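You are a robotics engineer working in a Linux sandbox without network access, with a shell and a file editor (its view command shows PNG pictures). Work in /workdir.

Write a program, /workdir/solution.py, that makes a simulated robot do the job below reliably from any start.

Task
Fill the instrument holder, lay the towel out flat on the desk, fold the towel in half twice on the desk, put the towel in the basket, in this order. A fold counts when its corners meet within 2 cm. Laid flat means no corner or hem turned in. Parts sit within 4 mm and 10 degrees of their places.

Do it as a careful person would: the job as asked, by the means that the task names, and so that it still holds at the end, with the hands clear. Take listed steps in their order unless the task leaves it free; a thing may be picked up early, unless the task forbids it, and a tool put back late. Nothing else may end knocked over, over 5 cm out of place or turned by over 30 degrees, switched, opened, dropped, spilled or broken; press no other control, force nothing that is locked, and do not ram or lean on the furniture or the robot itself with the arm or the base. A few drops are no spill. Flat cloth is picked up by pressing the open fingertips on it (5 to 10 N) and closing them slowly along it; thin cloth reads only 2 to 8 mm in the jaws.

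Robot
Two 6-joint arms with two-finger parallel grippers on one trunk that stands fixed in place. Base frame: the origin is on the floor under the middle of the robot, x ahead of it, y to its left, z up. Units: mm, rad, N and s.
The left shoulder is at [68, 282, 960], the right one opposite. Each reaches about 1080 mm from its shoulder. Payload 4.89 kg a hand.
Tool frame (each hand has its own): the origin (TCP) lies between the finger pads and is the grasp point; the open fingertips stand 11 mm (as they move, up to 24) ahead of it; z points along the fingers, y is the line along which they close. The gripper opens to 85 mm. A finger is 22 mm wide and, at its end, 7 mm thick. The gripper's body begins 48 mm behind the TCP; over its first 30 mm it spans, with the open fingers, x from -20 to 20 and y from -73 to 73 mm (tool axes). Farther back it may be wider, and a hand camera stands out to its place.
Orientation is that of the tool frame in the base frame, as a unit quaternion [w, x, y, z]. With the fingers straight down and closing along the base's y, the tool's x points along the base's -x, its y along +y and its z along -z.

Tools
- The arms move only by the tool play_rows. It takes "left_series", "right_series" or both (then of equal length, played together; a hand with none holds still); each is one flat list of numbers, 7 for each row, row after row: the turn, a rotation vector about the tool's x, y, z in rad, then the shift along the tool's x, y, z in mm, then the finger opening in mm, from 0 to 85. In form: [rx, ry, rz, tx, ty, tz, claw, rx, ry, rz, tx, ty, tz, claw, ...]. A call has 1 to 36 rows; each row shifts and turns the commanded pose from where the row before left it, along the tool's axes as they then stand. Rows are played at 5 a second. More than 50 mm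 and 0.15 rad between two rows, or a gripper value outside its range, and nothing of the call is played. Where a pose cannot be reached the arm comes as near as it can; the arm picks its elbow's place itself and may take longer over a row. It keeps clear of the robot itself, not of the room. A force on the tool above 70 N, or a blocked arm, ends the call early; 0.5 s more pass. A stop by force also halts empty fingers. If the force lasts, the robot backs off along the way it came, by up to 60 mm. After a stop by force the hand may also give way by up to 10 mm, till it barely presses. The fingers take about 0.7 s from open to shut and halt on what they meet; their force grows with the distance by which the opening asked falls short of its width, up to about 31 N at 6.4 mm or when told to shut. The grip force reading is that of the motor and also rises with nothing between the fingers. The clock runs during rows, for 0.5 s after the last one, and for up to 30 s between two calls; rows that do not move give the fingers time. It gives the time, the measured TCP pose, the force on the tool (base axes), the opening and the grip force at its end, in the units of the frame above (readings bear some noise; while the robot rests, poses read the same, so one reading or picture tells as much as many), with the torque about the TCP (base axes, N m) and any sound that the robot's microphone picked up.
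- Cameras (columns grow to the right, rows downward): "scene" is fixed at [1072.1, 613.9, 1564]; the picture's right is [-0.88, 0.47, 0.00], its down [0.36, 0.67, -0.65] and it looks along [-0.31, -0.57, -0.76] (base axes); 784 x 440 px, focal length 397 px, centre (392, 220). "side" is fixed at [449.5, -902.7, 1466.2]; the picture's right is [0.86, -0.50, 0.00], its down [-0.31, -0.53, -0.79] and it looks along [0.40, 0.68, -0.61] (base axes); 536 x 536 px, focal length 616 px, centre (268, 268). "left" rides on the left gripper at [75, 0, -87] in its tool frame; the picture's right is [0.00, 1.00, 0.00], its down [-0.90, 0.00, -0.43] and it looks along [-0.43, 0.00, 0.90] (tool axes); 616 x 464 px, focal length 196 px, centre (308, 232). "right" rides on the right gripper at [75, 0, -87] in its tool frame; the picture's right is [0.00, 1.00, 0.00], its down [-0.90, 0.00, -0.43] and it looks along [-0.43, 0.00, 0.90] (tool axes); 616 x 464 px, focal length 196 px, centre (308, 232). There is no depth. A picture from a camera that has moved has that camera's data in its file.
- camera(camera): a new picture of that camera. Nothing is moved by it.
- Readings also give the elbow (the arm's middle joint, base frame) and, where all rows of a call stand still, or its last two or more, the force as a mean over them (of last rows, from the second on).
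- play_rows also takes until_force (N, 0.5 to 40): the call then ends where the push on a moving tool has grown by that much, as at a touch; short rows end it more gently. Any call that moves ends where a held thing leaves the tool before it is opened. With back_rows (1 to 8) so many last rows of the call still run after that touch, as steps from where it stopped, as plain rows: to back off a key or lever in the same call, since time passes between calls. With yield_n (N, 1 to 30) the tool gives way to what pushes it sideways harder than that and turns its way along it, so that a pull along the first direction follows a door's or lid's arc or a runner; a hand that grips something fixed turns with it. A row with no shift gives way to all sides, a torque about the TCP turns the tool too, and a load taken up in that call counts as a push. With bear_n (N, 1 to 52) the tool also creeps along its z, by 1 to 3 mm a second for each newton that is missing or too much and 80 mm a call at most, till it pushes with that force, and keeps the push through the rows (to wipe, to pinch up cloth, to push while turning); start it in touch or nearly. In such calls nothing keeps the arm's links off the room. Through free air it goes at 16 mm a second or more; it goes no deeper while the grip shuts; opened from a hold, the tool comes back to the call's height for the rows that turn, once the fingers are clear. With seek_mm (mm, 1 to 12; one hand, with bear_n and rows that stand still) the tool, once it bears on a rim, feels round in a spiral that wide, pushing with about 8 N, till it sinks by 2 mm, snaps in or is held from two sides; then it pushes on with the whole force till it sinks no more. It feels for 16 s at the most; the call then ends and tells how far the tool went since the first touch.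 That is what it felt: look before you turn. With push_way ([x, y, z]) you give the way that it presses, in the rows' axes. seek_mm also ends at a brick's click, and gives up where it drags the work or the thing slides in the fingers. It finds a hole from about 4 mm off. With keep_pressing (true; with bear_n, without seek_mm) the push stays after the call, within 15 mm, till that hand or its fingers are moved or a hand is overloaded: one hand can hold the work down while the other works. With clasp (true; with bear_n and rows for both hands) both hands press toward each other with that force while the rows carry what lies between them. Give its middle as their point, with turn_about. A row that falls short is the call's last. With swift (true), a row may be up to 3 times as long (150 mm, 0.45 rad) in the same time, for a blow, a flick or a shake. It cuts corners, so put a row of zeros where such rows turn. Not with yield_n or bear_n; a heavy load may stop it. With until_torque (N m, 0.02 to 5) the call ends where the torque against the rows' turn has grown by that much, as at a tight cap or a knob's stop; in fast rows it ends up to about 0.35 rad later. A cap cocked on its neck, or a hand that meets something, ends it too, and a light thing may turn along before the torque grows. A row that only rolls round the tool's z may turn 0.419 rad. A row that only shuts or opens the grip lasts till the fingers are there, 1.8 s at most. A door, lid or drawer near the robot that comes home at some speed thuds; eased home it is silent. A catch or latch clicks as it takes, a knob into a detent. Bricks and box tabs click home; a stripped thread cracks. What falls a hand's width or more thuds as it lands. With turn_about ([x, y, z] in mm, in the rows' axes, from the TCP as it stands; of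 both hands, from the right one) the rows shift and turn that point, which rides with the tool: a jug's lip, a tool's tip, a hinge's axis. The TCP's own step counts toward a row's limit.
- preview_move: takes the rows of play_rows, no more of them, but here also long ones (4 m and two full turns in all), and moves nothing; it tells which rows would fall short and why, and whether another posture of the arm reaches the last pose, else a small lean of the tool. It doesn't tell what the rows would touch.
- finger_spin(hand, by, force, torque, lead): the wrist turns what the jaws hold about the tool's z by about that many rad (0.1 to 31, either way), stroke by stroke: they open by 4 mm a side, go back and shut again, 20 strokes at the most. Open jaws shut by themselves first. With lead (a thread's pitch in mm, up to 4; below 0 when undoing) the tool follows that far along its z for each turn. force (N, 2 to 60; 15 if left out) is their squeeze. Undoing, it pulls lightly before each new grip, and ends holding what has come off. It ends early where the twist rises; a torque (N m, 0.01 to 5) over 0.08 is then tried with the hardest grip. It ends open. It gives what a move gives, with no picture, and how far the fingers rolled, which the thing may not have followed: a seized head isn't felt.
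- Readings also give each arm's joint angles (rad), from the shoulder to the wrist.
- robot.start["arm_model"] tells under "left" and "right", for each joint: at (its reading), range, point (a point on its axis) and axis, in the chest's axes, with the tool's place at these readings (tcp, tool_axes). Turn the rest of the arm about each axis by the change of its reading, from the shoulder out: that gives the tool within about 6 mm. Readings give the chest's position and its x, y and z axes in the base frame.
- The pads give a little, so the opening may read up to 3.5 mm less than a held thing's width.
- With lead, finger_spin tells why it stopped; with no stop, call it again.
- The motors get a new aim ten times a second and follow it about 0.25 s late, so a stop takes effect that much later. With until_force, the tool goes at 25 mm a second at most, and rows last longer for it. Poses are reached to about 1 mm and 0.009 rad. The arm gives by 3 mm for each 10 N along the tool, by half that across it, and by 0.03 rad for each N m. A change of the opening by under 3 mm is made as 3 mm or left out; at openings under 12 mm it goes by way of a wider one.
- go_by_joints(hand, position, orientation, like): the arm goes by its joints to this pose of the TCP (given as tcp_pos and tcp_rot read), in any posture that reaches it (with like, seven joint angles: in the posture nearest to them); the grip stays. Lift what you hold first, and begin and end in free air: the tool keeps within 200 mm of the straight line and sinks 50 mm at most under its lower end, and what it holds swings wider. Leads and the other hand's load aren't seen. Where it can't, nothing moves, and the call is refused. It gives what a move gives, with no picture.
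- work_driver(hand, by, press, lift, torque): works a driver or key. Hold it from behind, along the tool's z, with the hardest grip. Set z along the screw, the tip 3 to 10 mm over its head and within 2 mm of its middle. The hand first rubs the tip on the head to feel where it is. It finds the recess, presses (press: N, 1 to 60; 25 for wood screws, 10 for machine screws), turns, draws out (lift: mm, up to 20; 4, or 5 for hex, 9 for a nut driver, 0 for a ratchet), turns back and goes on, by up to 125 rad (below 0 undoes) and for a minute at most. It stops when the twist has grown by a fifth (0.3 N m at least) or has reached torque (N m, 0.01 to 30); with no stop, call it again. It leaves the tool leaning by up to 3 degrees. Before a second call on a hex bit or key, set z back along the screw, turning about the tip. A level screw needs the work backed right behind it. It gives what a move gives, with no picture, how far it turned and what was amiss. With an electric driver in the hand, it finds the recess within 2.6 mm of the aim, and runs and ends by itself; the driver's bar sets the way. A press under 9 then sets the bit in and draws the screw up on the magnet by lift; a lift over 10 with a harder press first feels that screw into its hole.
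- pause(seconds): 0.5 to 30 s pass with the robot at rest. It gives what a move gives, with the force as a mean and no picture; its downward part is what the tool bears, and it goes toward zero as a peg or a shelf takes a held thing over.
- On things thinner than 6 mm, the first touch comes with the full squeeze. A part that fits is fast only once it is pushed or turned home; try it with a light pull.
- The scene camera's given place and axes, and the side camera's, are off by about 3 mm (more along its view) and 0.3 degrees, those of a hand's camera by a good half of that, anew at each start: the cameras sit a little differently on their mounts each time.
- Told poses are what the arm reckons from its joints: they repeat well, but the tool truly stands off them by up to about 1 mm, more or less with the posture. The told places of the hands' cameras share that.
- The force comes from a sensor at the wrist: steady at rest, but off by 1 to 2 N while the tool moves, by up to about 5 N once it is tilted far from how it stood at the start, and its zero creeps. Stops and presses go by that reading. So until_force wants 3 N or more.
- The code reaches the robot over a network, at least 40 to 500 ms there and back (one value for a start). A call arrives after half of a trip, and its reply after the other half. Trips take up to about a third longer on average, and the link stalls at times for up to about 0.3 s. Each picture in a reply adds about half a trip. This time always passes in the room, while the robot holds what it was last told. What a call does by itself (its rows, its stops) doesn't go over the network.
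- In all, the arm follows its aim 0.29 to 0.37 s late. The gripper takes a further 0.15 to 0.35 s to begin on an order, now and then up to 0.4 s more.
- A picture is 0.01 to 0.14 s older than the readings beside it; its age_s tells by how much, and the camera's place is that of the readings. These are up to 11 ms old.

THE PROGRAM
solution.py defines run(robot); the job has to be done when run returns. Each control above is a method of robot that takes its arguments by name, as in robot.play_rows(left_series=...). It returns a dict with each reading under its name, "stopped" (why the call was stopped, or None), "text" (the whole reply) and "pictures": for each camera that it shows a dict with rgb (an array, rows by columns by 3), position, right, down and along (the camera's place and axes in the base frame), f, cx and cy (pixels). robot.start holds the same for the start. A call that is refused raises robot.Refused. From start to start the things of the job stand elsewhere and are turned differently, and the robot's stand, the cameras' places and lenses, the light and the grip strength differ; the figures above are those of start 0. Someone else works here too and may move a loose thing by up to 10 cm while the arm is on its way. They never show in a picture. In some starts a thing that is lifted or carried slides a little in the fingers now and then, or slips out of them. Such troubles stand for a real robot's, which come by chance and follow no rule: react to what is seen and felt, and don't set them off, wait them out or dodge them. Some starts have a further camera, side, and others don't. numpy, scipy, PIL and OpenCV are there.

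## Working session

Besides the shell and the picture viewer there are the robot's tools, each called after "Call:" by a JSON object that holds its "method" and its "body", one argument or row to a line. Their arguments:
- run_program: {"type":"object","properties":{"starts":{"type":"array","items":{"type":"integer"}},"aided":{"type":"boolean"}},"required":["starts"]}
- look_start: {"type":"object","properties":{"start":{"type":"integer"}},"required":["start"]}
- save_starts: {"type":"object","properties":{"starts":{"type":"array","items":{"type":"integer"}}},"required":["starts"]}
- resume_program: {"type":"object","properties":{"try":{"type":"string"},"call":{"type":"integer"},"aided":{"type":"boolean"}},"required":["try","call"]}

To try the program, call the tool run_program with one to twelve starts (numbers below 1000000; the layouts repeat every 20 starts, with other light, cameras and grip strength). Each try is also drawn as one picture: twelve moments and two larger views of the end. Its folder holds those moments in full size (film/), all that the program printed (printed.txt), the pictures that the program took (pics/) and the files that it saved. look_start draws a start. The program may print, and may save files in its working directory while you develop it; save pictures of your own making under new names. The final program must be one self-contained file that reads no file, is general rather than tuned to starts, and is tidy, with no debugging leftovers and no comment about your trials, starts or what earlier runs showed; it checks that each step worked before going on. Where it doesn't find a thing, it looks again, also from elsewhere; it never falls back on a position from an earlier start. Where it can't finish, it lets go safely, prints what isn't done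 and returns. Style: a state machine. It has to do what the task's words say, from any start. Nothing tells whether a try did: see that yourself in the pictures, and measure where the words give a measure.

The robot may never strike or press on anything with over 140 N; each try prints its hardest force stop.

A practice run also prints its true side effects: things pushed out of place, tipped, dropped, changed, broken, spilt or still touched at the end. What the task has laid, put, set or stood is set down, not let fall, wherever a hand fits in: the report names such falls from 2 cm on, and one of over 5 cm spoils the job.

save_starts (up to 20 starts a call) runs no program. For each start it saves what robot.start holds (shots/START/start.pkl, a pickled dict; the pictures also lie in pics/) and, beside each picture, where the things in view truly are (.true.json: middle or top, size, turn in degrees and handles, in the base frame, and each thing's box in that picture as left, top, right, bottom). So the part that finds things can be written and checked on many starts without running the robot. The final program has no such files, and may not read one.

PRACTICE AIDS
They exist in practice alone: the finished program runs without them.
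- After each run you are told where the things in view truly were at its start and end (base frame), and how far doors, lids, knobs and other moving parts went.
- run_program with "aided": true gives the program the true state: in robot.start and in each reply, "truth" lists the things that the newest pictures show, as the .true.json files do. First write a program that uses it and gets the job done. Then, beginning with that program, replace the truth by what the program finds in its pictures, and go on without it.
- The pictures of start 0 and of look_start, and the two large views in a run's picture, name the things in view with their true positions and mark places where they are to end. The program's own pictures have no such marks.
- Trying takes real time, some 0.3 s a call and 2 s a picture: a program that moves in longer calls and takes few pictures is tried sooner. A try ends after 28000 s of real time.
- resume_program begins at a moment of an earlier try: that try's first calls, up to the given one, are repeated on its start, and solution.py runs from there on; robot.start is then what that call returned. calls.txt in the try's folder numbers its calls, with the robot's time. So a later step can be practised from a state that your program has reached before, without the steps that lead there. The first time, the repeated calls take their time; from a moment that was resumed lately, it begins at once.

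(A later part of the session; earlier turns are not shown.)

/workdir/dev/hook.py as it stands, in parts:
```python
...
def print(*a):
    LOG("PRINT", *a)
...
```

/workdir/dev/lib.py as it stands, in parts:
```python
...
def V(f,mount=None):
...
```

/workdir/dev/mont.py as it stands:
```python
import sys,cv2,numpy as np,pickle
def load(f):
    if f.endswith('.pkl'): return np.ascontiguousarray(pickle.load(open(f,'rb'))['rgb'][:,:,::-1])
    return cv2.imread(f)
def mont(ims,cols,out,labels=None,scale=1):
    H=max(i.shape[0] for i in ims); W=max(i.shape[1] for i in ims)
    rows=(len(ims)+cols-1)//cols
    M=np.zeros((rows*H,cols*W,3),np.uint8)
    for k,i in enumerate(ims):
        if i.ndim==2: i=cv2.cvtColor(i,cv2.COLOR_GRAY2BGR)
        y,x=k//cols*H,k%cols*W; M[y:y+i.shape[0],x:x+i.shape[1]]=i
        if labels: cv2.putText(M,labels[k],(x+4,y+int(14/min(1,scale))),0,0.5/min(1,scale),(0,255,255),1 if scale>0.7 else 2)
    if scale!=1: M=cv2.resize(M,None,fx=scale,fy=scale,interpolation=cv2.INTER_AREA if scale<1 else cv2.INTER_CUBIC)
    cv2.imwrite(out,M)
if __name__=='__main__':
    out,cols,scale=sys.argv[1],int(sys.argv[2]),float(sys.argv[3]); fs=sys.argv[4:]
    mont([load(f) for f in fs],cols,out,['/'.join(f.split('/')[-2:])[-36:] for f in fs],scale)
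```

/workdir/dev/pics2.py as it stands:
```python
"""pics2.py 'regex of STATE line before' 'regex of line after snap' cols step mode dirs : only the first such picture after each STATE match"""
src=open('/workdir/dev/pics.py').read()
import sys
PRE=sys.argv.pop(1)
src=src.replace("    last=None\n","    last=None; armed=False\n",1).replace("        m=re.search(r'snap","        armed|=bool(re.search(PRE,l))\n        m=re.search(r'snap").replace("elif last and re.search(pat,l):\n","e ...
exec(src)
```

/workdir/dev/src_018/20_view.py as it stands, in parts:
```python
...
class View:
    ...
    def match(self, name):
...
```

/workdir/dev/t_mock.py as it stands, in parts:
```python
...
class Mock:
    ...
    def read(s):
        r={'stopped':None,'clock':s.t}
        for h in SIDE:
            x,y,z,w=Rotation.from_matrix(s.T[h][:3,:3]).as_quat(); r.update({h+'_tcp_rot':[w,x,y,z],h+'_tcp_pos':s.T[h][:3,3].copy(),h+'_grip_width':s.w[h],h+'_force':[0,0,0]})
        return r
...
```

View /workdir/v/a.png

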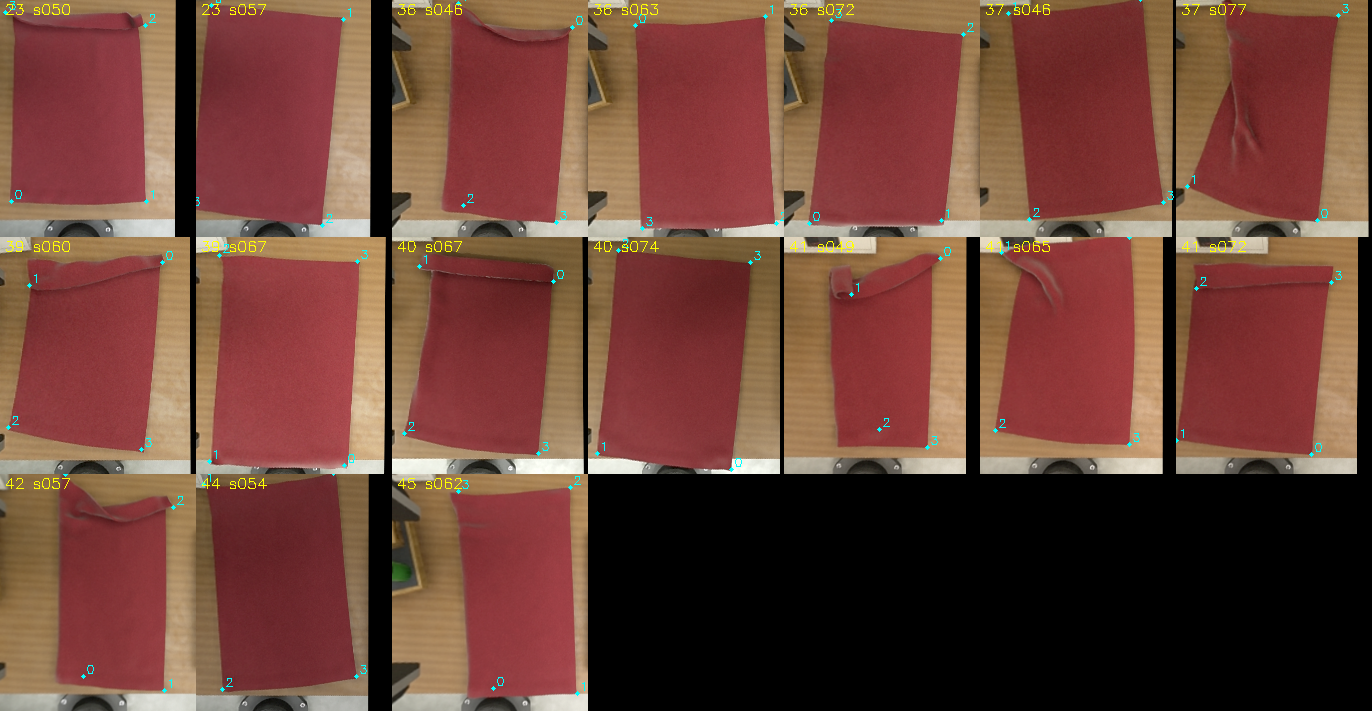

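```bash
cd /workdir/runs; cat > ../dev/sq.py <<'E'
import sys,re
import numpy as np
for d in sys.argv[2:]:
    print('==',d); on=False
    for l in open(d+'/log.txt'):
        if l.startswith('STATE'): on=bool(re.search(sys.argv[1],l))
        if not on: continue
        if re.match('STATE|PRINT|clamped|far|release|held|before|basket',l): print(re.sub(r'array|np.float64|\s+(?=\s)|\.\d+(?=[,\)\]])','',l.strip())[:230])
        m=re.match(r'(square|folded\? \d) (\[\[.*?\]\])(.*)\((\[.*?\]), (\[\[.*)\)',l)
        if m:
            C=np.array(eval(m.group(2))); T=np.array(eval(m.group(5))); s=np.linalg.norm(C-np.roll(C,-1,0),axis=1)
            print(' ',m.group(1)[:2],'near',C[[0,3],0].astype(int),'y',int(C[:,1].mean()),'sides',s.round().astype(int),'ang %.0f'%np.degrees(np.arctan2(*(C[1]+C[2]-C[0]-C[3])[::-1])),'gaps',[g[0] for g in eval(m.group(4))],'true near',[(int(t[0]),int(t[2])) for t in T[np.argsort(T[:,1])] if t[0]<620],m.group(3).replace('GAP','').strip())
E
python3 ../dev/sq.py 'fold|put in' 020_start{23,37,39,44}
```

```text
== 020_start23
STATE fold 0 518.7
  sq near [604 621] y -80 sides [456 294 453 292] ang -4 gaps [] true near [(601, 745), (619, 743)] 
  sq near [581 582] y -92 sides [451 299 449 293] ang 0 gaps [] true near [(574, 735), (574, 736)] 
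  sq near [583 584] y -94 sides [442 299 438 296] ang 0 gaps [] true near [(570, 730), (567, 730)] 
clamped 1 [4, 4]
far {'left': ([901, 48]), 'right': ([ 910. , -239])}
far {'left': ([901. , 49]), 'right': ([ 908, -240])}
release at [896.2 -95] 0.02 {'left': (7), 'right': (9)} [893.4 30.8 777] [ 898.5 -221.6 778]
STATE check fold 0 580.1
  fo near [720 712] y -92 sides [253 288 256 304] ang 0 gaps [59, 63] true near [] [252.9 287.9 255.8 303.8] [1.4 1.3 0.6 3.8] 5.24
STATE fold 1 583.1
  sq near [720 712] y -92 sides [253 288 256 303] ang 0 gaps [59, 63] true near [] 
  sq near [625 650] y -95 sides [302 252 289 249] ang -4 gaps [60, 60] true near [] 
  sq near [578 579] y -93 sides [299 252 285 249] ang 1 gaps [58, 61] true near [(576, 744), (571, 749)] 
  sq near [574 577] y -93 sides [299 252 283 250] ang 1 gaps [58, 61] true near [(572, 743), (566, 746)] 
clamped 2 [3, 6]
far {'left': ([852, 30]), 'right': ([ 862, -222])}
far {'left': ([854, 31]), 'right': ([ 860, -224])}
release at [840.3 -96] 0.01 {'left': (15), 'right': (18)} [838.2 5.9 783] [ 841.5 -199.5 784]
STATE check fold 1 655.4
  fo near [726 725] y -95 sides [146 252 142 254] ang 0 gaps [9, 28, 55, 59, 63, 65] true near [] [146.  251.9 142.5 253.9] [1.1 5.4 5.9 1.8] 12.33
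STATE put in basket 0 658.4
  sq near [725 724] y -95 sides [146 251 143 254] ang 0 gaps [9, 28, 55, 59, 63, 65] true near [] 
  sq near [601 606] y -98 sides [251 149 253 144] ang -4 gaps [8, 28, 58, 61, 62, 64] true near [(601, 743), (605, 747)] 
  sq near [573 578] y -100 sides [252 149 248 143] ang -2 gaps [9, 27, 57, 59, 61, 62] true near [(573, 736), (574, 743)] 
before basket GAP ([(9, 5), (27, 22), (57, 57), (59, 58), (61, 59), (62, 58)], [[628, -51, 759], [631, -29, 743], [573, -33, 736], [574, -28, 743]])
clamped 4 [7]
basket [ 794.6 -468.8 739] 0.29 0.71
held GAP ([(10, 7), (56, 56), (62, 61)], [[831, -624, 743], [647, -432, 750], [699, -411, 755], [701, -404, 762]])
== 020_start37
STATE fold 0 374.4
  sq near [632 595] y -154 sides [454 292 458 296] ang 6 gaps [] true near [(595, 743)] 
  sq near [579 589] y -141 sides [450 295 442 294] ang -1 gaps [] true near [(577, 742), (575, 738)] 
  sq near [579 584] y -137 sides [445 295 435 293] ang -0 gaps [] true near [(575, 739), (568, 734)] 
clamped 1 [4, 3]
far {'left': ([877, 32]), 'right': ([ 897, -263])}
far {'left': ([879, 32]), 'right': ([ 897, -263. ])}
release at [ 877.1 -115] 0.04 {'left': (8), 'right': (14)} [871. 9. 777] [ 882.5 -240. 777]
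STATE check fold 0 435.5
  fo near [744 667] y 14 sides [111 528   7 477] ang -20 gaps [48] true near [] [110.8 527.9   7.  477.1] [ 2.8  2.6 20.2 26.9] 166.06
STATE fold 1 438.5
  sq near [744 669] y 13 sides [111 526   6 474] ang -20 gaps [48] true near [] 
  sq near [620 835] y -136 sides [448  98 356 229] ang -36 gaps [66] true near [] 
  sq near [607 741] y -101 sides [450  95 353 140] ang -18 gaps [44] true near [] 
  sq near [606 647] y -27 sides [421   5 389 224] ang -3 gaps [] true near [(607, 743), (608, 746)] 
  sq near [565 664] y -18 sides [484   4 381 146] ang 3 gaps [92] true near [(569, 740)] 
  sq near [587 613] y -46 sides [484   3 431 169] ang 10 gaps [] true near [(594, 743), (610, 747)] 
  sq near [606 608] y -59 sides [477   5 431 168] ang 14 gaps [] true near [(610, 747), (607, 745)] 
PRINT fold: the towel does not slide into place
== 020_start39
STATE fold 0 660.5
  sq near [600 597] y -125 sides [462 294 462 301] ang -0 gaps [] true near [(606, 747), (607, 754)] 
  sq near [578 578] y -126 sides [462 300 460 295] ang 0 gaps [] true near [(583, 747), (585, 754)] 
clamped 1 [2, 2]
far {'left': ([897, 24]), 'right': ([ 899, -272])}
far {'left': ([895, 22]), 'right': ([ 898, -272])}
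release at [ 881.3 -124] 0.01 {'left': (15), 'right': (15)} [879.7 0.6 779. ] [ 881.9 -250.1 778]
STATE check fold 0 701.5
  fo near [669 669] y -125 sides [230 298 227 308] ang 0 gaps [8, 10] true near [] [229.6 298.3 226.9 307.8] [2.1 0.8 2.1 3.4] 1.94
STATE fold 1 704.5
  sq near [669 668] y -125 sides [229 298 227 308] ang 0 gaps [8, 10] true near [] 
  sq near [611 617] y -133 sides [307 229 297 229] ang -1 gaps [7, 9] true near [] 
  sq near [577 577] y -129 sides [305 229 297 229] ang 0 gaps [7, 8] true near [(583, 751), (581, 746)] 
clamped 2 [3, 3]
far {'left': ([866, -10]), 'right': ([ 871, -241])}
far {'left': ([865, -7. ]), 'right': ([ 870, -240])}
release at [ 851. -123] 0.02 {'left': (16), 'right': (17)} [849.4 -30.7 785] [ 851.9 -217.1 785]
== 020_start44
STATE fold 0 596.0
  sq near [632 602] y -106 sides [453 286 452 295] ang 5 gaps [] true near [(604, 743)] 
  sq near [579 580] y -98 sides [450 294 451 290] ang -1 gaps [] true near [(578, 745), (577, 743)] 
  sq near [575 585] y -95 sides [449 294 440 292] ang -1 gaps [] true near [(574, 744), (572, 737)] 
  sq near [575 580] y -92 sides [446 294 435 292] ang -0 gaps [] true near [(573, 743), (565, 735)] 
clamped 1 [4, 2]
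far {'left': ([899, 74]), 'right': ([ 911, -222])}
far {'left': ([898, 76]), 'right': ([ 913, -223])}
release at [890.4 -73] 0.03 {'left': (13), 'right': (17)} [886.1 50.1 777] [ 894.7 -196.9 778]
STATE check fold 0 656.7
  fo near [763 659] y 17 sides [112 377 204 482] ang -30 gaps [47] true near [] [112.7 377.3 204.6 482.3] [ 2.6  3.5  1.3 11.7] 82.77
STATE fold 1 659.6
  sq near [763 659] y 15 sides [112 364 228 482] ang -30 gaps [47] true near [] 
  sq near [606 749] y -53 sides [473 105 377 149] ang -14 gaps [44] true near [] 
  sq near [526 561] y -38 sides [508   4 462 268] ang 2 gaps [] true near [(553, 737), (560, 733)] 
  sq near [587 561] y 10 sides [431 278 217 179] ang 11 gaps [] true near [(573, 656), (571, 744)] 
  sq near [561 672] y -57 sides [349 177 364 198] ang 3 gaps [] true near [(563, 752)] 
  sq near [611 619] y -22 sides [457   3 425 198] ang 6 gaps [] true near [(606, 753)] 
  sq near [571 580] y -32 sides [525   4 470 198] ang 13 gaps [] true near [(568, 753), (581, 744)] 
PRINT fold: the towel does not slide into place
```

```bash
cd /workdir/runs; for s in 23 37; do awk '/STATE fold 0/{p=1} /STATE fold 1/{p=0} p' 020_start$s/log.txt | tail -22 | cut -c1-190; done; for s in 44 39; do awk '/STATE fold 0/{p=1} /STATE fold 1/{p=0} p' 020_start$s/log.txt | grep snap | tail -5 | cut -c1-190; done
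```

```text
  #265 snap s061_right ([[1018.0, 50.0, 747.0], [1021.0, -247.0, 745.0], [570.0, -246.0, 730.0], [567.0, 49.0, 730.0]], 1.0, 748.0)
square [[583.0, -244.0], [1025.0, -243.0], [1022.0, 56.0], [584.0, 52.0]] ([], [[1018, 50, 747], [1021, -247, 745], [570, -246, 730], [567, 49, 730]])
  #266 play_ t=550.4 rt=1323 12  L [526.1, 30.2, 830.7] F[-0.9, -0.6, 0.8] w57.6 R [529.1, -222.0, 829.6] F[0.0, 1.4, 0.0] w57.2 
  #267 play_ t=552.3 rt=1327 6  L [575.1, 29.5, 760.4] F[-0.8, -0.5, 0.7] w57.6 R [574.0, -222.1, 760.7] F[-0.1, 0.6, -0.4] w57.2 
  #268 play_ t=560.5 rt=1367 5  L [574.6, 29.8, 760.9] F[-1.2, -0.57, 0.8] w4.0 R [573.7, -222.3, 761.0] F[-0.3, 1.03, 0.12] w4.3 
clamped 1 [4.0, 4.3]
  #269 play_ t=565.1 rt=1401 18  L [699.6, 30.6, 953.9] F[0.01, -0.33, -0.91] w4.0 R [700.9, -223.3, 953.6] F[0.38, 0.36, 0.63] w4.0 
  #270 snap s062_left ([[900.0, 50.0, 747.0], [905.0, -244.0, 745.0], [699.0, -245.0, 928.0], [699.0, 49.0, 931.0]], 0.54, 946.0)
  #271 snap s063_right ([[900.0, 50.0, 747.0], [905.0, -244.0, 745.0], [699.0, -245.0, 928.0], [699.0, 49.0, 931.0]], 0.54, 946.0)
far {'left': array([901.5,  48.6]), 'right': array([ 910. , -239.8])}
  #272 play_ t=569.1 rt=1427 14  L [852.6, 28.8, 826.5] F[0.35, -0.25, -0.55] w4.0 R [859.2, -222.4, 826.9] F[0.69, 0.43, 0.62] w4.0 
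  #273 snap s064_left ([[900.0, 50.0, 747.0], [905.0, -244.0, 745.0], [858.0, -244.0, 802.0], [852.0, 47.0, 804.0]], 0.5, 819.0)
  #274 snap s065_right ([[900.0, 50.0, 747.0], [905.0, -244.0, 745.0], [858.0, -244.0, 801.0], [852.0, 47.0, 804.0]], 0.5, 819.0)
far {'left': array([901. ,  49.5]), 'right': array([ 908.9, -240.5])}
  #275 play_ t=571.9 rt=1443 8  L [893.4, 30.8, 777.5] F[-0.08, -0.31, -0.24] w4.0 R [898.5, -221.6, 778.2] F[0.31, 0.57, 0.94] w4.0 
release at [896.2 -95.5] 0.02 {'left': np.float64(7.8806141126660805), 'right': np.float64(9.593683292792093)} [893.4  30.8 777.5] [ 898.5 -221.6  778.2]
  #276 play_ t=578.6 rt=1473 4  L [892.7, 31.8, 777.7] F[0.08, -0.1, -0.23] w16.6 R [898.5, -221.6, 778.2] F[0.27, 0.47, 1.11] w16.6 
  #277 play_ t=580.1 rt=1480 4  L [902.8, 31.4, 846.7] F[0.2, -0.3, -0.7] w16.6 R [909.1, -221.5, 848.2] F[0.6, 0.3, 0.3] w16.6 
STATE check fold 0 580.1
  #278 play_ t=583.1 rt=1487 11  L [682.0, 243.6, 1003.7] F[-0.47, 0.02, -0.26] w15.8 R [773.8, -68.3, 1018.9] F[0.29, 0.42, 0.73] w85.3 
  #279 snap s066_right ([[903.0, 51.0, 743.0], [911.0, -244.0, 743.0], [970.0, -240.0, 743.0], [966.0, 52.0, 749.0]], 0.56, 756.0)
folded? 2 [[720.0, -245.0], [973.0, -236.0], [968.0, 52.0], [712.0, 59.0]] [252.9 287.9 255.8 303.8] [1.4 1.3 0.6 3.8] 5.24 GAP ([(59, 59), (63, 63)], [[903, 51, 743], [911, -244, 743], [970
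  #193 snap s049_right ([[1025.0, -286.0, 743.0], [1019.0, 13.0, 743.0], [568.0, 11.0, 734.0], [575.0, -283.0, 739.0]], 0.99, 748.0)
square [[579.0, -282.0], [1024.0, -286.0], [1019.0, 9.0], [584.0, 11.0]] ([], [[1025, -286, 743], [1019, 13, 743], [568, 11, 734], [575, -283, 739]])
  #194 play_ t=406.3 rt=960 12  L [529.2, -11.3, 831.4] F[2.4, 3.2, -0.7] w57.3 R [528.4, -260.5, 830.6] F[-0.2, -1.0, 0.4] w57.3 
  #195 play_ t=408.2 rt=964 6  L [574.8, -10.6, 760.0] F[1.7, 3.3, -1.0] w57.3 R [575.0, -260.3, 760.1] F[-0.8, -1.6, 0.0] w57.3 
  #196 play_ t=415.6 rt=985 5  L [574.8, -10.6, 760.1] F[2.1, 3.06, -1.01] w4.3 R [575.3, -260.1, 761.3] F[0.0, -0.81, 1.96] w3.2 
clamped 1 [4.3, 3.2]
  #197 play_ t=420.2 rt=1007 18  L [680.4, -9.8, 953.7] F[-0.35, -0.29, -0.46] w4.1 R [680.1, -260.7, 952.2] F[-0.65, 0.12, 0.16] w3.2 
  #198 snap s050_left ([[898.0, -263.0, 743.0], [879.0, 33.0, 743.0], [679.0, 10.0, 935.0], [680.0, -282.0, 939.0]], 0.55, 947.0)
  #199 snap s051_right ([[898.0, -263.0, 743.0], [879.0, 33.0, 743.0], [679.0, 10.0, 935.0], [680.0, -282.0, 939.0]], 0.56, 947.0)
far {'left': array([877.7,  32.5]), 'right': array([ 897.1, -263.7])}
  #200 play_ t=424.4 rt=1032 15  L [830.2, 7.2, 826.8] F[-0.13, -0.13, -0.65] w4.1 R [841.2, -242.7, 827.5] F[-0.42, -0.08, 0.37] w3.2 
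  #201 snap s052_left ([[898.0, -263.0, 743.0], [879.0, 33.0, 743.0], [828.0, 28.0, 809.0], [843.0, -265.0, 814.0]], 0.51, 821.0)
  #202 snap s053_right ([[898.0, -263.0, 743.0], [879.0, 33.0, 743.0], [828.0, 28.0, 809.0], [843.0, -265.0, 814.0]], 0.51, 821.0)
far {'left': array([879.1,  32.2]), 'right': array([ 897.9, -263. ])}
  #203 play_ t=427.2 rt=1048 8  L [871.0, 9.0, 777.4] F[-0.29, -0.28, -0.33] w4.1 R [882.5, -240.0, 777.7] F[-0.79, -0.34, 0.76] w3.2 
release at [ 877.1 -115.4] 0.04 {'left': np.float64(8.572010428552517), 'right': np.float64(14.160223915933784)} [871.    9.  777.4] [ 882.5 -240.   777.7]
  #204 play_ t=433.9 rt=1077 4  L [871.0, 8.9, 777.5] F[-0.1, -0.32, -0.47] w16.4 R [882.6, -240.0, 777.8] F[-0.95, -0.37, 0.53] w16.0 
  #205 play_ t=435.5 rt=1085 4  L [881.2, 9.5, 847.1] F[-0.1, -0.2, -0.9] w16.4 R [893.0, -239.7, 847.7] F[-0.8, -0.1, 0.0] w16.0 
STATE check fold 0 435.5
  #206 play_ t=438.5 rt=1096 11  L [683.2, 206.1, 1003.4] F[-0.51, 0.27, -0.43] w16.4 R [774.6, -104.5, 1018.7] F[-0.76, -0.07, 0.02] w85.3 
  #207 snap s054_right ([[851.0, -243.0, 743.0], [908.0, 49.0, 743.0], [686.0, 246.0, 743.0], [893.0, 94.0, 753.0]], 0.55, 770.0)
folded? 2 [[744.0, -211.0], [850.0, -243.0], [669.0, 253.0], [667.0, 260.0]] [110.8 527.9   7.  477.1] [ 2.8  2.6 20.2 26.9] 166.06 GAP ([(48, 47)], [[851, -243, 743], [908, 49, 743], [686, 
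  #290 snap s059_left ([[916.0, -220.0, 743.0], [898.0, 76.0, 745.0], [698.0, 54.0, 934.0], [700.0, -235.0, 948.0]], 0.55, 948.0)
  #291 snap s060_right ([[916.0, -220.0, 743.0], [898.0, 76.0, 745.0], [698.0, 54.0, 934.0], [700.0, -235.0, 948.0]], 0.55, 948.0)
  #293 snap s061_left ([[915.0, -220.0, 743.0], [898.0, 76.0, 745.0], [843.0, 71.0, 807.0], [853.0, -218.0, 819.0]], 0.52, 819.0)
  #294 snap s062_right ([[915.0, -220.0, 743.0], [898.0, 76.0, 745.0], [843.0, 70.0, 807.0], [853.0, -218.0, 819.0]], 0.52, 819.0)
  #299 snap s063_right ([[874.0, -206.0, 743.0], [922.0, 87.0, 744.0], [670.0, 273.0, 763.0], [906.0, 131.0, 743.0]], 0.55, 769.0)
  #296 snap s072_left ([[681.0, -271.0, 938.0], [681.0, 18.0, 941.0], [892.0, 26.0, 754.0], [898.0, -272.0, 746.0]], 0.58, 941.0)
  #297 snap s073_right ([[681.0, -271.0, 938.0], [680.0, 18.0, 941.0], [892.0, 26.0, 754.0], [898.0, -272.0, 746.0]], 0.58, 941.0)
  #299 snap s074_left ([[842.0, -269.0, 813.0], [841.0, 19.0, 814.0], [892.0, 26.0, 754.0], [898.0, -272.0, 746.0]], 0.55, 814.0)
  #300 snap s075_right ([[842.0, -269.0, 813.0], [841.0, 19.0, 814.0], [892.0, 26.0, 754.0], [898.0, -272.0, 746.0]], 0.55, 814.0)
  #305 snap s076_right ([[897.0, -268.0, 754.0], [894.0, 22.0, 754.0], [898.0, 26.0, 749.0], [901.0, -272.0, 746.0]], 0.51, 755.0)
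```

```bash
cd /workdir/runs; tail -19 020_start39/log.txt | cut -c1-190; ls 020_start39 | grep -v pkl; ls 020_start39/film; tail -12 020_start40/log.txt | cut -c1-190
```

```text
  #320 play_ t=741.2 rt=1673 12  L [683.5, 212.2, 1004.0] F[-0.29, 0.15, 0.21] w5.9 R [775.2, -98.6, 1019.0] F[0.1, 0.54, 0.3] w85.1 
  #321 snap s079_right ([[875.0, -14.0, 753.0], [583.0, -19.0, 751.0], [581.0, -14.0, 746.0], [877.0, -10.0, 746.0]], 0.5, 755.0)
square [[577.0, -244.0], [882.0, -243.0], [874.0, -14.0], [577.0, -15.0]] ([(7, 5), (8, 4)], [[875, -14, 753], [583, -19, 751], [581, -14, 746], [877, -10, 746]])
  #322 play_ t=745.3 rt=1678 10  L [529.7, -36.3, 832.9] F[-0.8, -1.6, -1.5] w62.4 R [531.0, -222.1, 833.5] F[-2.8, -0.1, 0.7] w62.4 
  #323 play_ t=747.3 rt=1681 6  L [576.2, -37.2, 762.2] F[-1.5, -1.4, -1.7] w62.4 R [575.1, -222.3, 762.1] F[-3.0, 0.2, 1.0] w62.4 
  #324 play_ t=751.2 rt=1696 5  L [576.0, -37.2, 763.0] F[-1.23, -1.56, -1.24] w3.9 R [575.6, -222.1, 763.6] F[-2.38, -0.16, 2.31] w3.9 
clamped 2 [3.9, 3.9]
  #325 play_ t=755.2 rt=1719 14  L [726.2, -37.0, 884.3] F[-0.47, 0.18, 0.05] w3.9 R [725.3, -221.8, 883.8] F[-0.2, 0.33, 0.09] w3.9 
  #326 snap s080_left ([[864.0, -13.0, 753.0], [727.0, -20.0, 872.0], [725.0, -14.0, 870.0], [866.0, -9.0, 746.0]], 0.31, 872.0)
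  #327 snap s081_right ([[864.0, -13.0, 753.0], [727.0, -20.0, 872.0], [725.0, -14.0, 870.0], [866.0, -9.0, 746.0]], 0.31, 872.0)
far {'left': array([866.6, -10.3]), 'right': array([ 871.3, -241.1])}
  #328 play_ t=758.9 rt=1737 10  L [823.7, -33.9, 812.7] F[0.08, 0.2, 0.41] w3.9 R [827.2, -219.0, 811.7] F[-0.02, 0.3, -0.26] w3.9 
  #329 snap s082_left ([[864.0, -13.0, 753.0], [824.0, -17.0, 800.0], [822.0, -11.0, 798.0], [866.0, -9.0, 746.0]], 0.27, 800.0)
  #330 snap s083_right ([[864.0, -13.0, 753.0], [824.0, -17.0, 800.0], [822.0, -11.0, 798.0], [866.0, -9.0, 746.0]], 0.27, 800.0)
far {'left': array([865.5,  -7. ]), 'right': array([ 870.5, -240.7])}
  #331 play_ t=762.0 rt=1754 6  L [849.4, -30.7, 785.6] F[-0.81, 0.27, 1.69] w3.9 R [851.9, -217.1, 785.6] F[-0.91, 0.33, 2.48] w3.9 
release at [ 851.  -123.9] 0.02 {'left': np.float64(16.904056121799954), 'right': np.float64(17.160589043114783)} [849.4 -30.7 785.6] [ 851.9 -217.1  785.6]
  #332 play_ t=764.6 rt=1766 4  L [849.5, -30.6, 784.5] F[-0.04, 0.15, 1.13] w22.1 R [852.7, -216.8, 784.6] F[-0.74, 0.62, 1.17] w22.4 
  #333 play_ t=766.3 rt=1771 4  L [859.1, -31.3, 854.1] F[-0.2, 0.0, -0.3] w22.4 R [863.2, -217.5, 854.2] F[-0.2, -0.1, -0.3] w22.4 
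calls.txt
film
film.png
log.txt
pics
printed.txt
solution.py
texts.txt
00_0s.png
01_34s.png
02_71s.png
03_115s.png
04_153s.png
05_191s.png
06_258s.png
07_321s.png
08_401s.png
09_498s.png
10_650s.png
11_766s.png
  #322 play_ t=735.3 rt=1553 18  L [679.9, -5.8, 954.4] F[-0.11, 0.09, 0.86] w2.4 R [680.9, -257.5, 954.0] F[0.15, -0.14, -0.59] w2.8 
  #323 snap s080_left ([[681.0, -282.0, 939.0], [680.0, 10.0, 945.0], [889.0, 10.0, 745.0], [890.0, -285.0, 743.0]], 0.56, 945.0)
  #324 snap s081_right ([[681.0, -282.0, 939.0], [680.0, 10.0, 945.0], [889.0, 10.0, 745.0], [890.0, -285.0, 743.0]], 0.56, 945.0)
far {'left': array([889.1,   9. ]), 'right': array([ 889.3, -282.7])}
  #325 play_ t=739.6 rt=1568 14  L [831.6, -12.2, 827.7] F[0.25, 0.17, 0.98] w2.4 R [831.9, -262.1, 827.4] F[-0.17, 0.39, 0.41] w2.8 
  #326 snap s082_left ([[832.0, -286.0, 812.0], [832.0, 4.0, 818.0], [889.0, 10.0, 745.0], [890.0, -285.0, 743.0]], 0.53, 818.0)
  #327 snap s083_right ([[832.0, -286.0, 812.0], [832.0, 4.0, 818.0], [889.0, 10.0, 745.0], [890.0, -285.0, 743.0]], 0.53, 818.0)
far {'left': array([889.9,   9.1]), 'right': array([ 889.5, -283.9])}
  #328 play_ t=742.8 rt=1582 8  L [872.2, -12.0, 778.0] F[-0.36, 0.0, 1.49] w2.4 R [873.1, -263.0, 778.0] F[-0.27, -0.16, -0.2] w2.8 
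release at [ 873.1 -137.4] 0.0 {'left': np.float64(17.074703204278535), 'right': np.float64(16.02355468539679)} [872.2 -12.  778. ] [ 873.1 -263.   778. ]
  #329 play_ t=749.6 rt=1602 4  L [872.1, -12.0, 778.0] F[0.05, 0.07, 1.52] w16.1 R [873.1, -262.9, 778.0] F[-0.19, -0.18, -0.28] w16.4 
  #330 play_ t=751.3 rt=1606 4  L [881.1, -11.6, 847.7] F[0.0, -0.1, 0.9] w16.1 R [882.9, -263.1, 847.8] F[0.4, 0.2, -0.2] w16.4 
```

```bash
cd /workdir; cat > dev/t1.py <<'E'
exec(open('/workdir/dev/lib.py').read())
ims=[]
for f in ('39/s082_left','39/s083_right','37/s052_left','40/s082_left'):
    v=V(f'/workdir/runs/020_start{f}.pkl'); ims.append(cv2.resize(np.uint8(255*(v.bgr[130:330,200:420]/255)**.7),None,fx=1.6,fy=1.6,interpolation=cv2.INTER_CUBIC))
im=cv2.imread('/workdir/runs/020_start39/film/11_766s.png'); print(im.shape)
ims.append(cv2.resize(im[100:260,200:380],None,fx=2,fy=2,interpolation=cv2.INTER_CUBIC))
for f in ('39/s076_right','39/s079_right','23/s079_right'):
    v=V(f'/workdir/runs/020_start{f}.pkl'); ims.append(cv2.resize(np.uint8(255*(v.bgr[80:280,200:420]/255)**.7),None,fx=1.6,fy=1.6,interpolation=cv2.INTER_CUBIC))
mont(ims,4,'/workdir/v/a.png')
E
python3 dev/t1.py;  tail -12 runs/020_start23/log.txt | cut -c1-190
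```

```text
(400, 640, 3)
  #335 play_ t=702.3 rt=1849 5  R [573.9, -94.8, 764.2] F[0.61, 0.75, 1.16] w7.2 
clamped 4 [7.2]
  #336 play_ t=705.9 rt=1866 14  R [742.7, -93.5, 1038.3] F[0.2, 0.5, 0.4] w6.8 
  #337 play_ t=710.4 rt=1887 19  R [791.7, -472.3, 1041.4] F[0.4, 0.36, 0.66] w6.8 
  #338 snap s079_right ([[826.0, -618.0, 743.0], [656.0, -425.0, 750.0], [790.0, -412.0, 1022.0], [798.0, -406.0, 1029.0]], 0.28, 1036.0)
basket [ 794.6 -468.8  739.6] 0.29 0.71
  #339 play_ t=713.4 rt=1901 8  R [897.5, -468.2, 1042.7] F[0.41, 0.36, 0.84] w6.8 
  #340 play_ t=719.5 rt=1924 27  R [706.6, -468.7, 781.6] F[0.73, 0.51, 1.32] w7.2 
  #341 snap s080_right ([[831.0, -624.0, 743.0], [647.0, -432.0, 750.0], [699.0, -411.0, 755.0], [701.0, -404.0, 762.0]], 0.34, 789.0)
held GAP ([(10, 7), (56, 56), (62, 61)], [[831, -624, 743], [647, -432, 750], [699, -411, 755], [701, -404, 762]])
  #342 play_ t=721.9 rt=1933 4  R [706.5, -468.7, 781.6] F[0.41, 0.39, 0.85] w33.8 
  #343 play_ t=723.4 rt=1937 4  R [684.7, -468.3, 850.6] F[-0.2, 0.7, -0.4] w33.8 
```

View /workdir/v/a.png

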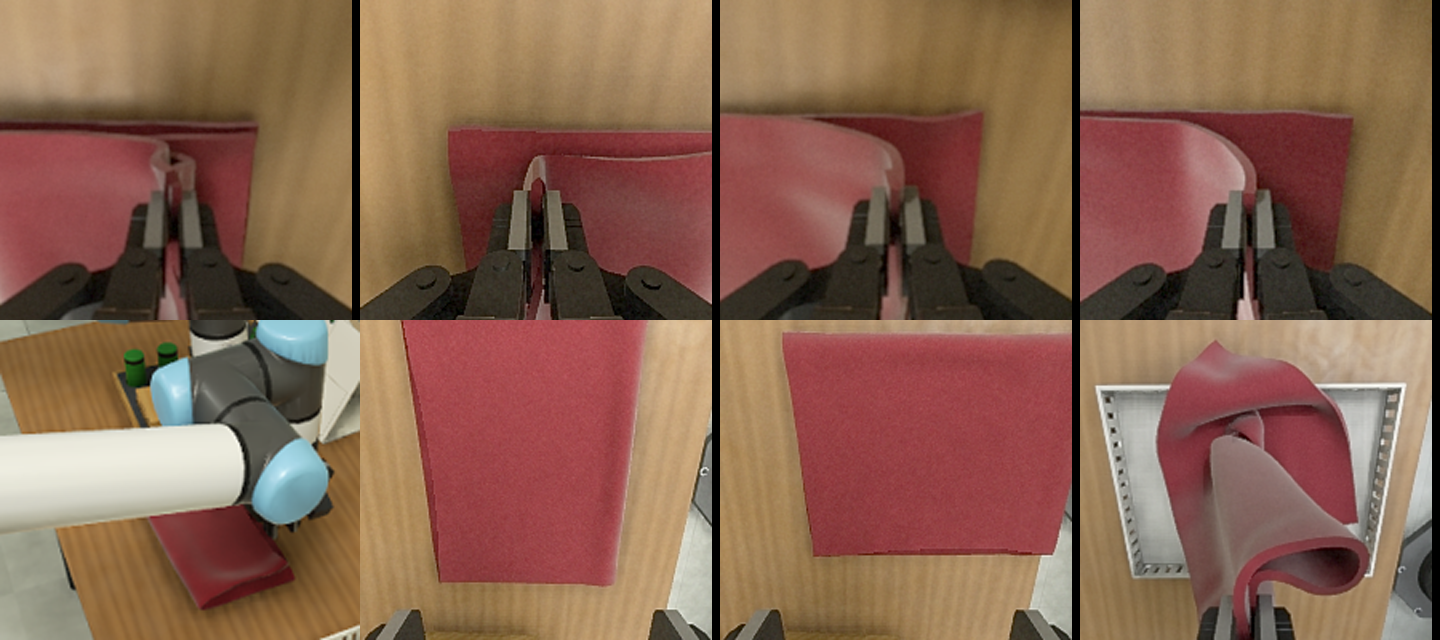

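```bash
cd /workdir; python3 -c "
import cv2
im=cv2.imread('runs/020_start39/film.png'); print(im.shape); h=im.shape[0]; cv2.imwrite('v/a.png',im[int(h*0.6):])"
```

```text
(1000, 1280, 3)
```

View /workdir/v/a.png

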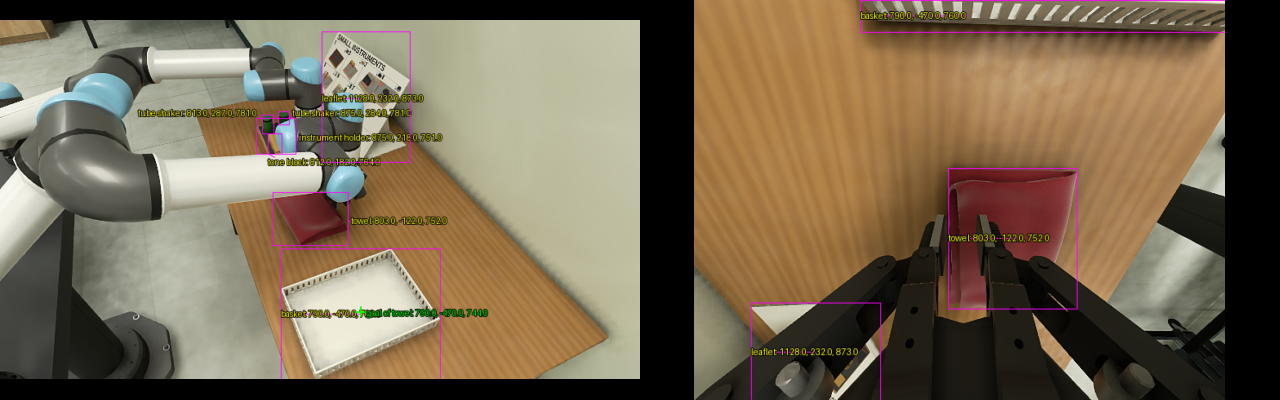

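```bash
cd /workdir/runs; python3 ../dev/pics2.py 'STATE take neigh' '^neighbour' 8 3.2 540,-380,1040,180 020_start{28,44,23,36,37,39,40,41,42,45}; grep -h -B1 "^neighbour" 020_start28/log.txt | cut -c1-170 | head -12
```

```text
  #148 snap s038_right ([[746.0, -18.0, 744.0], [769.0, 124.0, 785.0], [798.0, -115.0, 766.0], [925.0, -313.0, 743.0]], 0.29, 851.0)
neighbour [([925.0, -319.0], 0.2, 464), ([983.0, -252.0], 0.14, 430), ([918.0, -45.0], 0.0, 226)]
--
  #151 snap s039_right ([[750.0, 11.0, 744.0], [794.0, 121.0, 832.0], [799.0, -107.0, 781.0], [918.0, -307.0, 743.0]], 0.28, 896.0)
neighbour [([919.0, -314.0], 0.21, 457), ([976.0, -245.0], 0.13, 420), ([908.0, -9.0], 0.0, 195)]
--
  #174 snap s041_right ([[723.0, 1.0, 744.0], [771.0, 124.0, 783.0], [767.0, -263.0, 743.0], [975.0, -299.0, 743.0]], 0.4, 850.0)
neighbour [([768.0, -265.0], 1.0, 382), ([976.0, -302.0], 0.7, 472), ([725.0, -4.0], 0.66, 125)]
--
  #177 snap s042_right ([[720.0, 18.0, 743.0], [780.0, 125.0, 827.0], [760.0, -247.0, 743.0], [968.0, -289.0, 743.0]], 0.4, 895.0)
neighbour [([762.0, -249.0], 1.0, 366), ([722.0, 13.0], 0.77, 110), ([969.0, -292.0], 0.76, 460)]
--
```

View /workdir/v/a.png

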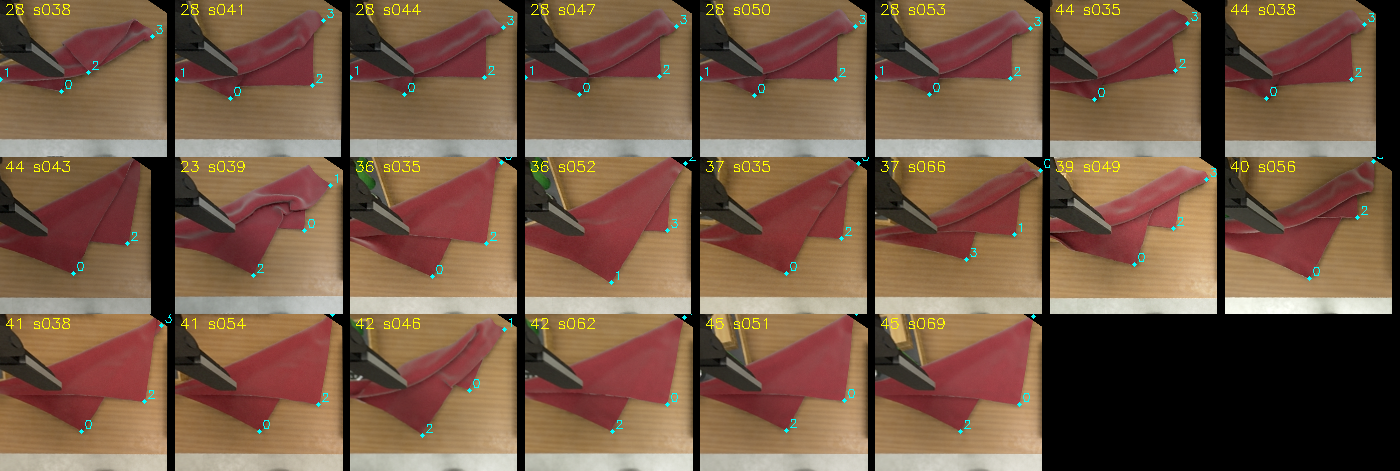

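```bash
cd /workdir/runs; python3 ../dev/sq.py 'turn over' 020_start{23,36,39,40,41} | cut -c1-150; grep -h -B1 "^flat?" 020_start{23,36,37,39,40,44,45}/log.txt | grep -v '^--' | sed 's/\.0\b//g; s/ \+/ /g' | awk '/snap/{o=$(NF-1)" "$NF; next} {print $0, "TRUE", o}' | cut -c1-170
```

```text
== 020_start23
STATE turn over 0 403.1
  sq near [637 636] y -89 sides [409 285 424 297] ang 1 gaps [] true near [] 
  sq near [576 581] y -94 sides [405 293 423 290] ang 0 gaps [] true near [(573, 735), (577, 737)] 
  sq near [573 584] y -95 sides [405 293 413 290] ang 1 gaps [] true near [(570, 734), (573, 732)] 
  sq near [572 588] y -94 sides [404 293 398 293] ang 1 gaps [] true near [(570, 734), (567, 723)] 
  sq near [577 588] y -92 sides [396 292 393 298] ang 2 gaps [] true near [(575, 736), (569, 715)] 
  sq near [577 586] y -92 sides [396 292 395 299] ang 2 gaps [] true near [(577, 739), (569, 715)] 
clamped 1 [4, 3]
== 020_start36
STATE turn over 0 602.5
  sq near [593 592] y -172 sides [457 284 453 296] ang 1 gaps [] true near [(593, 747), (589, 744)] 
  sq near [577 579] y -171 sides [454 298 453 290] ang 0 gaps [] true near [(574, 747), (572, 740)] 
  sq near [574 579] y -170 sides [453 298 447 291] ang 0 gaps [] true near [(570, 746), (567, 735)] 
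  sq near [573 588] y -168 sides [452 297 433 293] ang 0 gaps [] true near [(569, 744), (565, 728)] 
  sq near [571 588] y -164 sides [450 297 422 297] ang 1 gaps [] true near [(570, 744), (569, 713)] 
  sq near [576 587] y -163 sides [443 297 420 299] ang 1 gaps [] true near [(578, 748), (569, 710)] 
  sq near [580 587] y -162 sides [440 298 421 299] ang 2 gaps [] true near [(582, 749), (568, 711)] 
clamped 1 [4, 2]
== 020_start39
STATE turn over 0 524.4
  sq near [608 655] y -109 sides [434 296 383 299] ang -6 gaps [] true near [(612, 747)] 
  sq near [575 586] y -121 sides [431 306 380 298] ang -1 gaps [] true near [(579, 747), (589, 744)] 
  sq near [574 581] y -123 sides [432 306 377 300] ang 0 gaps [] true near [(577, 746), (581, 742)] 
  sq near [575 582] y -124 sides [431 304 373 298] ang 1 gaps [] true near [(578, 747), (577, 739)] 
  sq near [574 587] y -124 sides [431 305 365 298] ang 1 gaps [] true near [(577, 746), (573, 735)] 
  sq near [574 582] y -123 sides [430 305 363 298] ang 2 gaps [] true near [(578, 747), (569, 733)] 
clamped 1 [4, 2]
== 020_start40
STATE turn over 0 554.1
  sq near [601 641] y -109 sides [419 312 406 292] ang -3 gaps [] true near [(602, 743)] 
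  sq near [576 587] y -122 sides [412 299 417 295] ang -1 gaps [] true near [(576, 743), (585, 743)] 
  sq near [573 583] y -125 sides [411 300 409 299] ang 1 gaps [] true near [(573, 740), (575, 740)] 
  sq near [573 590] y -125 sides [411 302 396 296] ang 1 gaps [] true near [(573, 740), (572, 735)] 
  sq near [573 584] y -124 sides [411 301 392 294] ang 2 gaps [] true near [(573, 740), (564, 725)] 
  sq near [573 582] y -123 sides [410 301 390 296] ang 3 gaps [] true near [(574, 740), (564, 716)] 
clamped 1 [4, 2]
== 020_start41
STATE turn over 0 590.5
  sq near [623 654] y -108 sides [462 269 402 297] ang -2 gaps [] true near [] 
  sq near [578 589] y -111 sides [453 297 444 293] ang -1 gaps [] true near [(574, 740), (585, 743)] 
  sq near [576 592] y -111 sides [452 297 429 293] ang -0 gaps [] true near [(571, 737), (574, 734)] 
  sq near [575 593] y -109 sides [448 297 412 294] ang 2 gaps [] true near [(569, 734), (574, 712)] 
  sq near [579 589] y -102 sides [436 296 399 297] ang 3 gaps [] true near [(568, 727), (577, 692)] 
  sq near [585 587] y -98 sides [426 297 394 298] ang 4 gaps [] true near [(569, 722), (579, 688)] 
clamped 1 [4, 4]
STATE turn over 1 706.5
  sq near [601 632] y -97 sides [420 302 388 281] ang -5 gaps [] true near [(602, 746)] 
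  sq near [581 576] y -104 sides [413 303 390 296] ang -1 gaps [] true near [(575, 740), (574, 745)] 
  sq near [583 573] y -110 sides [405 302 387 298] ang -0 gaps [] true near [(571, 735), (572, 744)] 
  sq near [586 572] y -114 sides [395 304 384 299] ang -1 gaps [] true near [(567, 730), (570, 742)] 
  sq near [588 575] y -115 sides [390 304 380 301] ang -1 gaps [] true near [(566, 725), (574, 744)] 
  sq near [589 575] y -116 sides [387 303 379 302] ang -1 gaps [] true near [(567, 720), (576, 745)] 
  sq near [589 577] y -116 sides [386 303 376 302] ang -1 gaps [] true near [(569, 717), (579, 745)] 
PRINT turn over: the towel does not slide into place
flat? [[637, -240], [1046, -229], [1060, 56], [635, 58]] [40.3 12.2 25.2 0.1] [1.4 1.2 2.3 2.7] 12.52 0.9 TRUE 0.89, 779)
flat? [[585, -196], [1040, -242], [1071, 51], [618, 76]] [-7.9 3.2 -3.9 23.7] [1.2 0.4 2.1 0.6] 18.49 1 TRUE 1, 746)
flat? [[604, -210], [1059, -244], [1073, 49], [621, 82]] [-6.4 3.8 -2.7 4.9] [0.6 1.1 2.4 1. ] 6.18 1 TRUE 1, 747)
flat? [[591, -279], [1017, -310], [1085, -51], [616, -26]] [ 23.1 30.4 -19.8 44.1] [ 1. 2.1 11. 5. ] 38.87 0.81 TRUE 0.8, 777)
flat? [[605, -290], [1062, -304], [1079, -43], [617, -33]] [ -6.6 37.2 -12.3 41.3] [0.8 1.4 1.1 1.5] 11.21 0.86 TRUE 0.85, 769)
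flat? [[588, -331], [1043, -308], [1030, -23], [580, -37]] [-5.6 12.8 -0.5 3. ] [0.6 0.8 4.8 1.7] 11.53 0.98 TRUE 0.98, 752)
flat? [[593, -325], [1050, -310], [1045, -25], [592, -29]] [-7. 12.9 -2.8 2.3] [0.4 0.2 5.1 0.4] 13.4 0.98 TRUE 0.97, 752)
flat? [[585, -272], [1005, -313], [1037, -19], [584, 29]] [27.5 2.6 -5.3 -2.4] [2.6 0.8 2.9 5. ] 16.75 0.96 TRUE 0.98, 748)
flat? [[591, -296], [1045, -314], [1050, -23], [598, 0]] [-5. 7.1 -2.6 2.2] [0.4 1.5 2.7 0.3] 7.87 1 TRUE 0.99, 746)
flat? [[633, -324], [1084, -278], [1051, 12], [596, -30]] [-4. 6.6 -6.9 1.7] [1.1 3.3 3. 2.1] 6.26 0.99 TRUE 1, 748)
flat? [[592, -231], [1045, -276], [1082, -20], [668, 52]] [-5.4 39.8 30.1 4.1] [2. 2.8 6.2 6.5] 51.6 0.81 TRUE 0.83, 766)
flat? [[612, -248], [1070, -264], [1086, -16], [666, 43]] [-7.8 48.6 25.4 3. ] [ 1.9 2.6 10.4 1.6] 49.9 0.82 TRUE 0.83, 769)
flat? [[608, -236], [1040, -277], [1036, 19], [655, 60]] [15.9 2.3 67. -0.9] [ 1. 1.6 6.7 11.1] 16.68 0.87 TRUE 0.86, 760)
flat? [[572, -254], [1025, -279], [1039, 19], [583, 46]] [-3.5 0. -7. -2.1] [3. 1.4 1.8 2.9] 8.94 1.02 TRUE 1, 754)
flat? [[588, -269], [1050, -275], [1051, 19], [592, 33]] [-11.5 4.1 -9.4 -3.6] [0.7 1.4 2.1 2.7] 6.59 1.02 TRUE 1, 755)
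flat? [[600, -276], [1062, -273], [1058, 21], [598, 25]] [-11.4 4.3 -10.7 -2.9] [0.7 1.3 2.8 3.6] 7.16 1.02 TRUE 1, 754)
flat? [[601, -241], [1017, -277], [1048, 36], [641, 48]] [ 31.9 -16.6 42.8 6.7] [ 0.6 7.5 26.2 5.3] 45.75 0.86 TRUE 0.84, 763)
flat? [[569, -234], [1023, -278], [1052, 16], [599, 51]] [-5.5 2.6 -5. 11.7] [0.6 1.6 3.9 0. ] 10.21 1.01 TRUE 1, 747)
flat? [[588, -252], [1044, -279], [1053, 16], [600, 46]] [-7.1 3.3 -4.2 -0.5] [0.6 2.2 3.5 1.9] 6.44 1.01 TRUE 1, 748)
flat? [[602, -264], [1059, -277], [1058, 16], [606, 35]] [-7.9 5.3 -2.1 -1.2] [0.4 2.3 3.5 2.4] 5.48 1 TRUE 1, 748)
flat? [[631, -274], [1083, -228], [1052, 56], [601, 20]] [-3.8 12.3 -2.3 3. ] [1.2 3.9 1.2 2.9] 9.18 0.96 TRUE 0.98, 749)
flat? [[598, -325], [1051, -312], [1037, -49], [585, -87]] [-3.4 35.2 -3.7 59.6] [0.2 2.4 0.8 3.3] 12.28 0.81 TRUE 0.81, 764)
flat? [[599, -323], [1052, -314], [1053, -53], [589, -86]] [ -3. 37.3 -14.8 60.5] [0.7 2.6 0.2 3.1] 9.82 0.82 TRUE 0.82, 764)
flat? [[606, -315], [1054, -318], [1067, -56], [602, -78]] [ 1.7 35.9 -16. 61.3] [0.4 3.2 0.6 2.7] 10.84 0.82 TRUE 0.82, 764)
```

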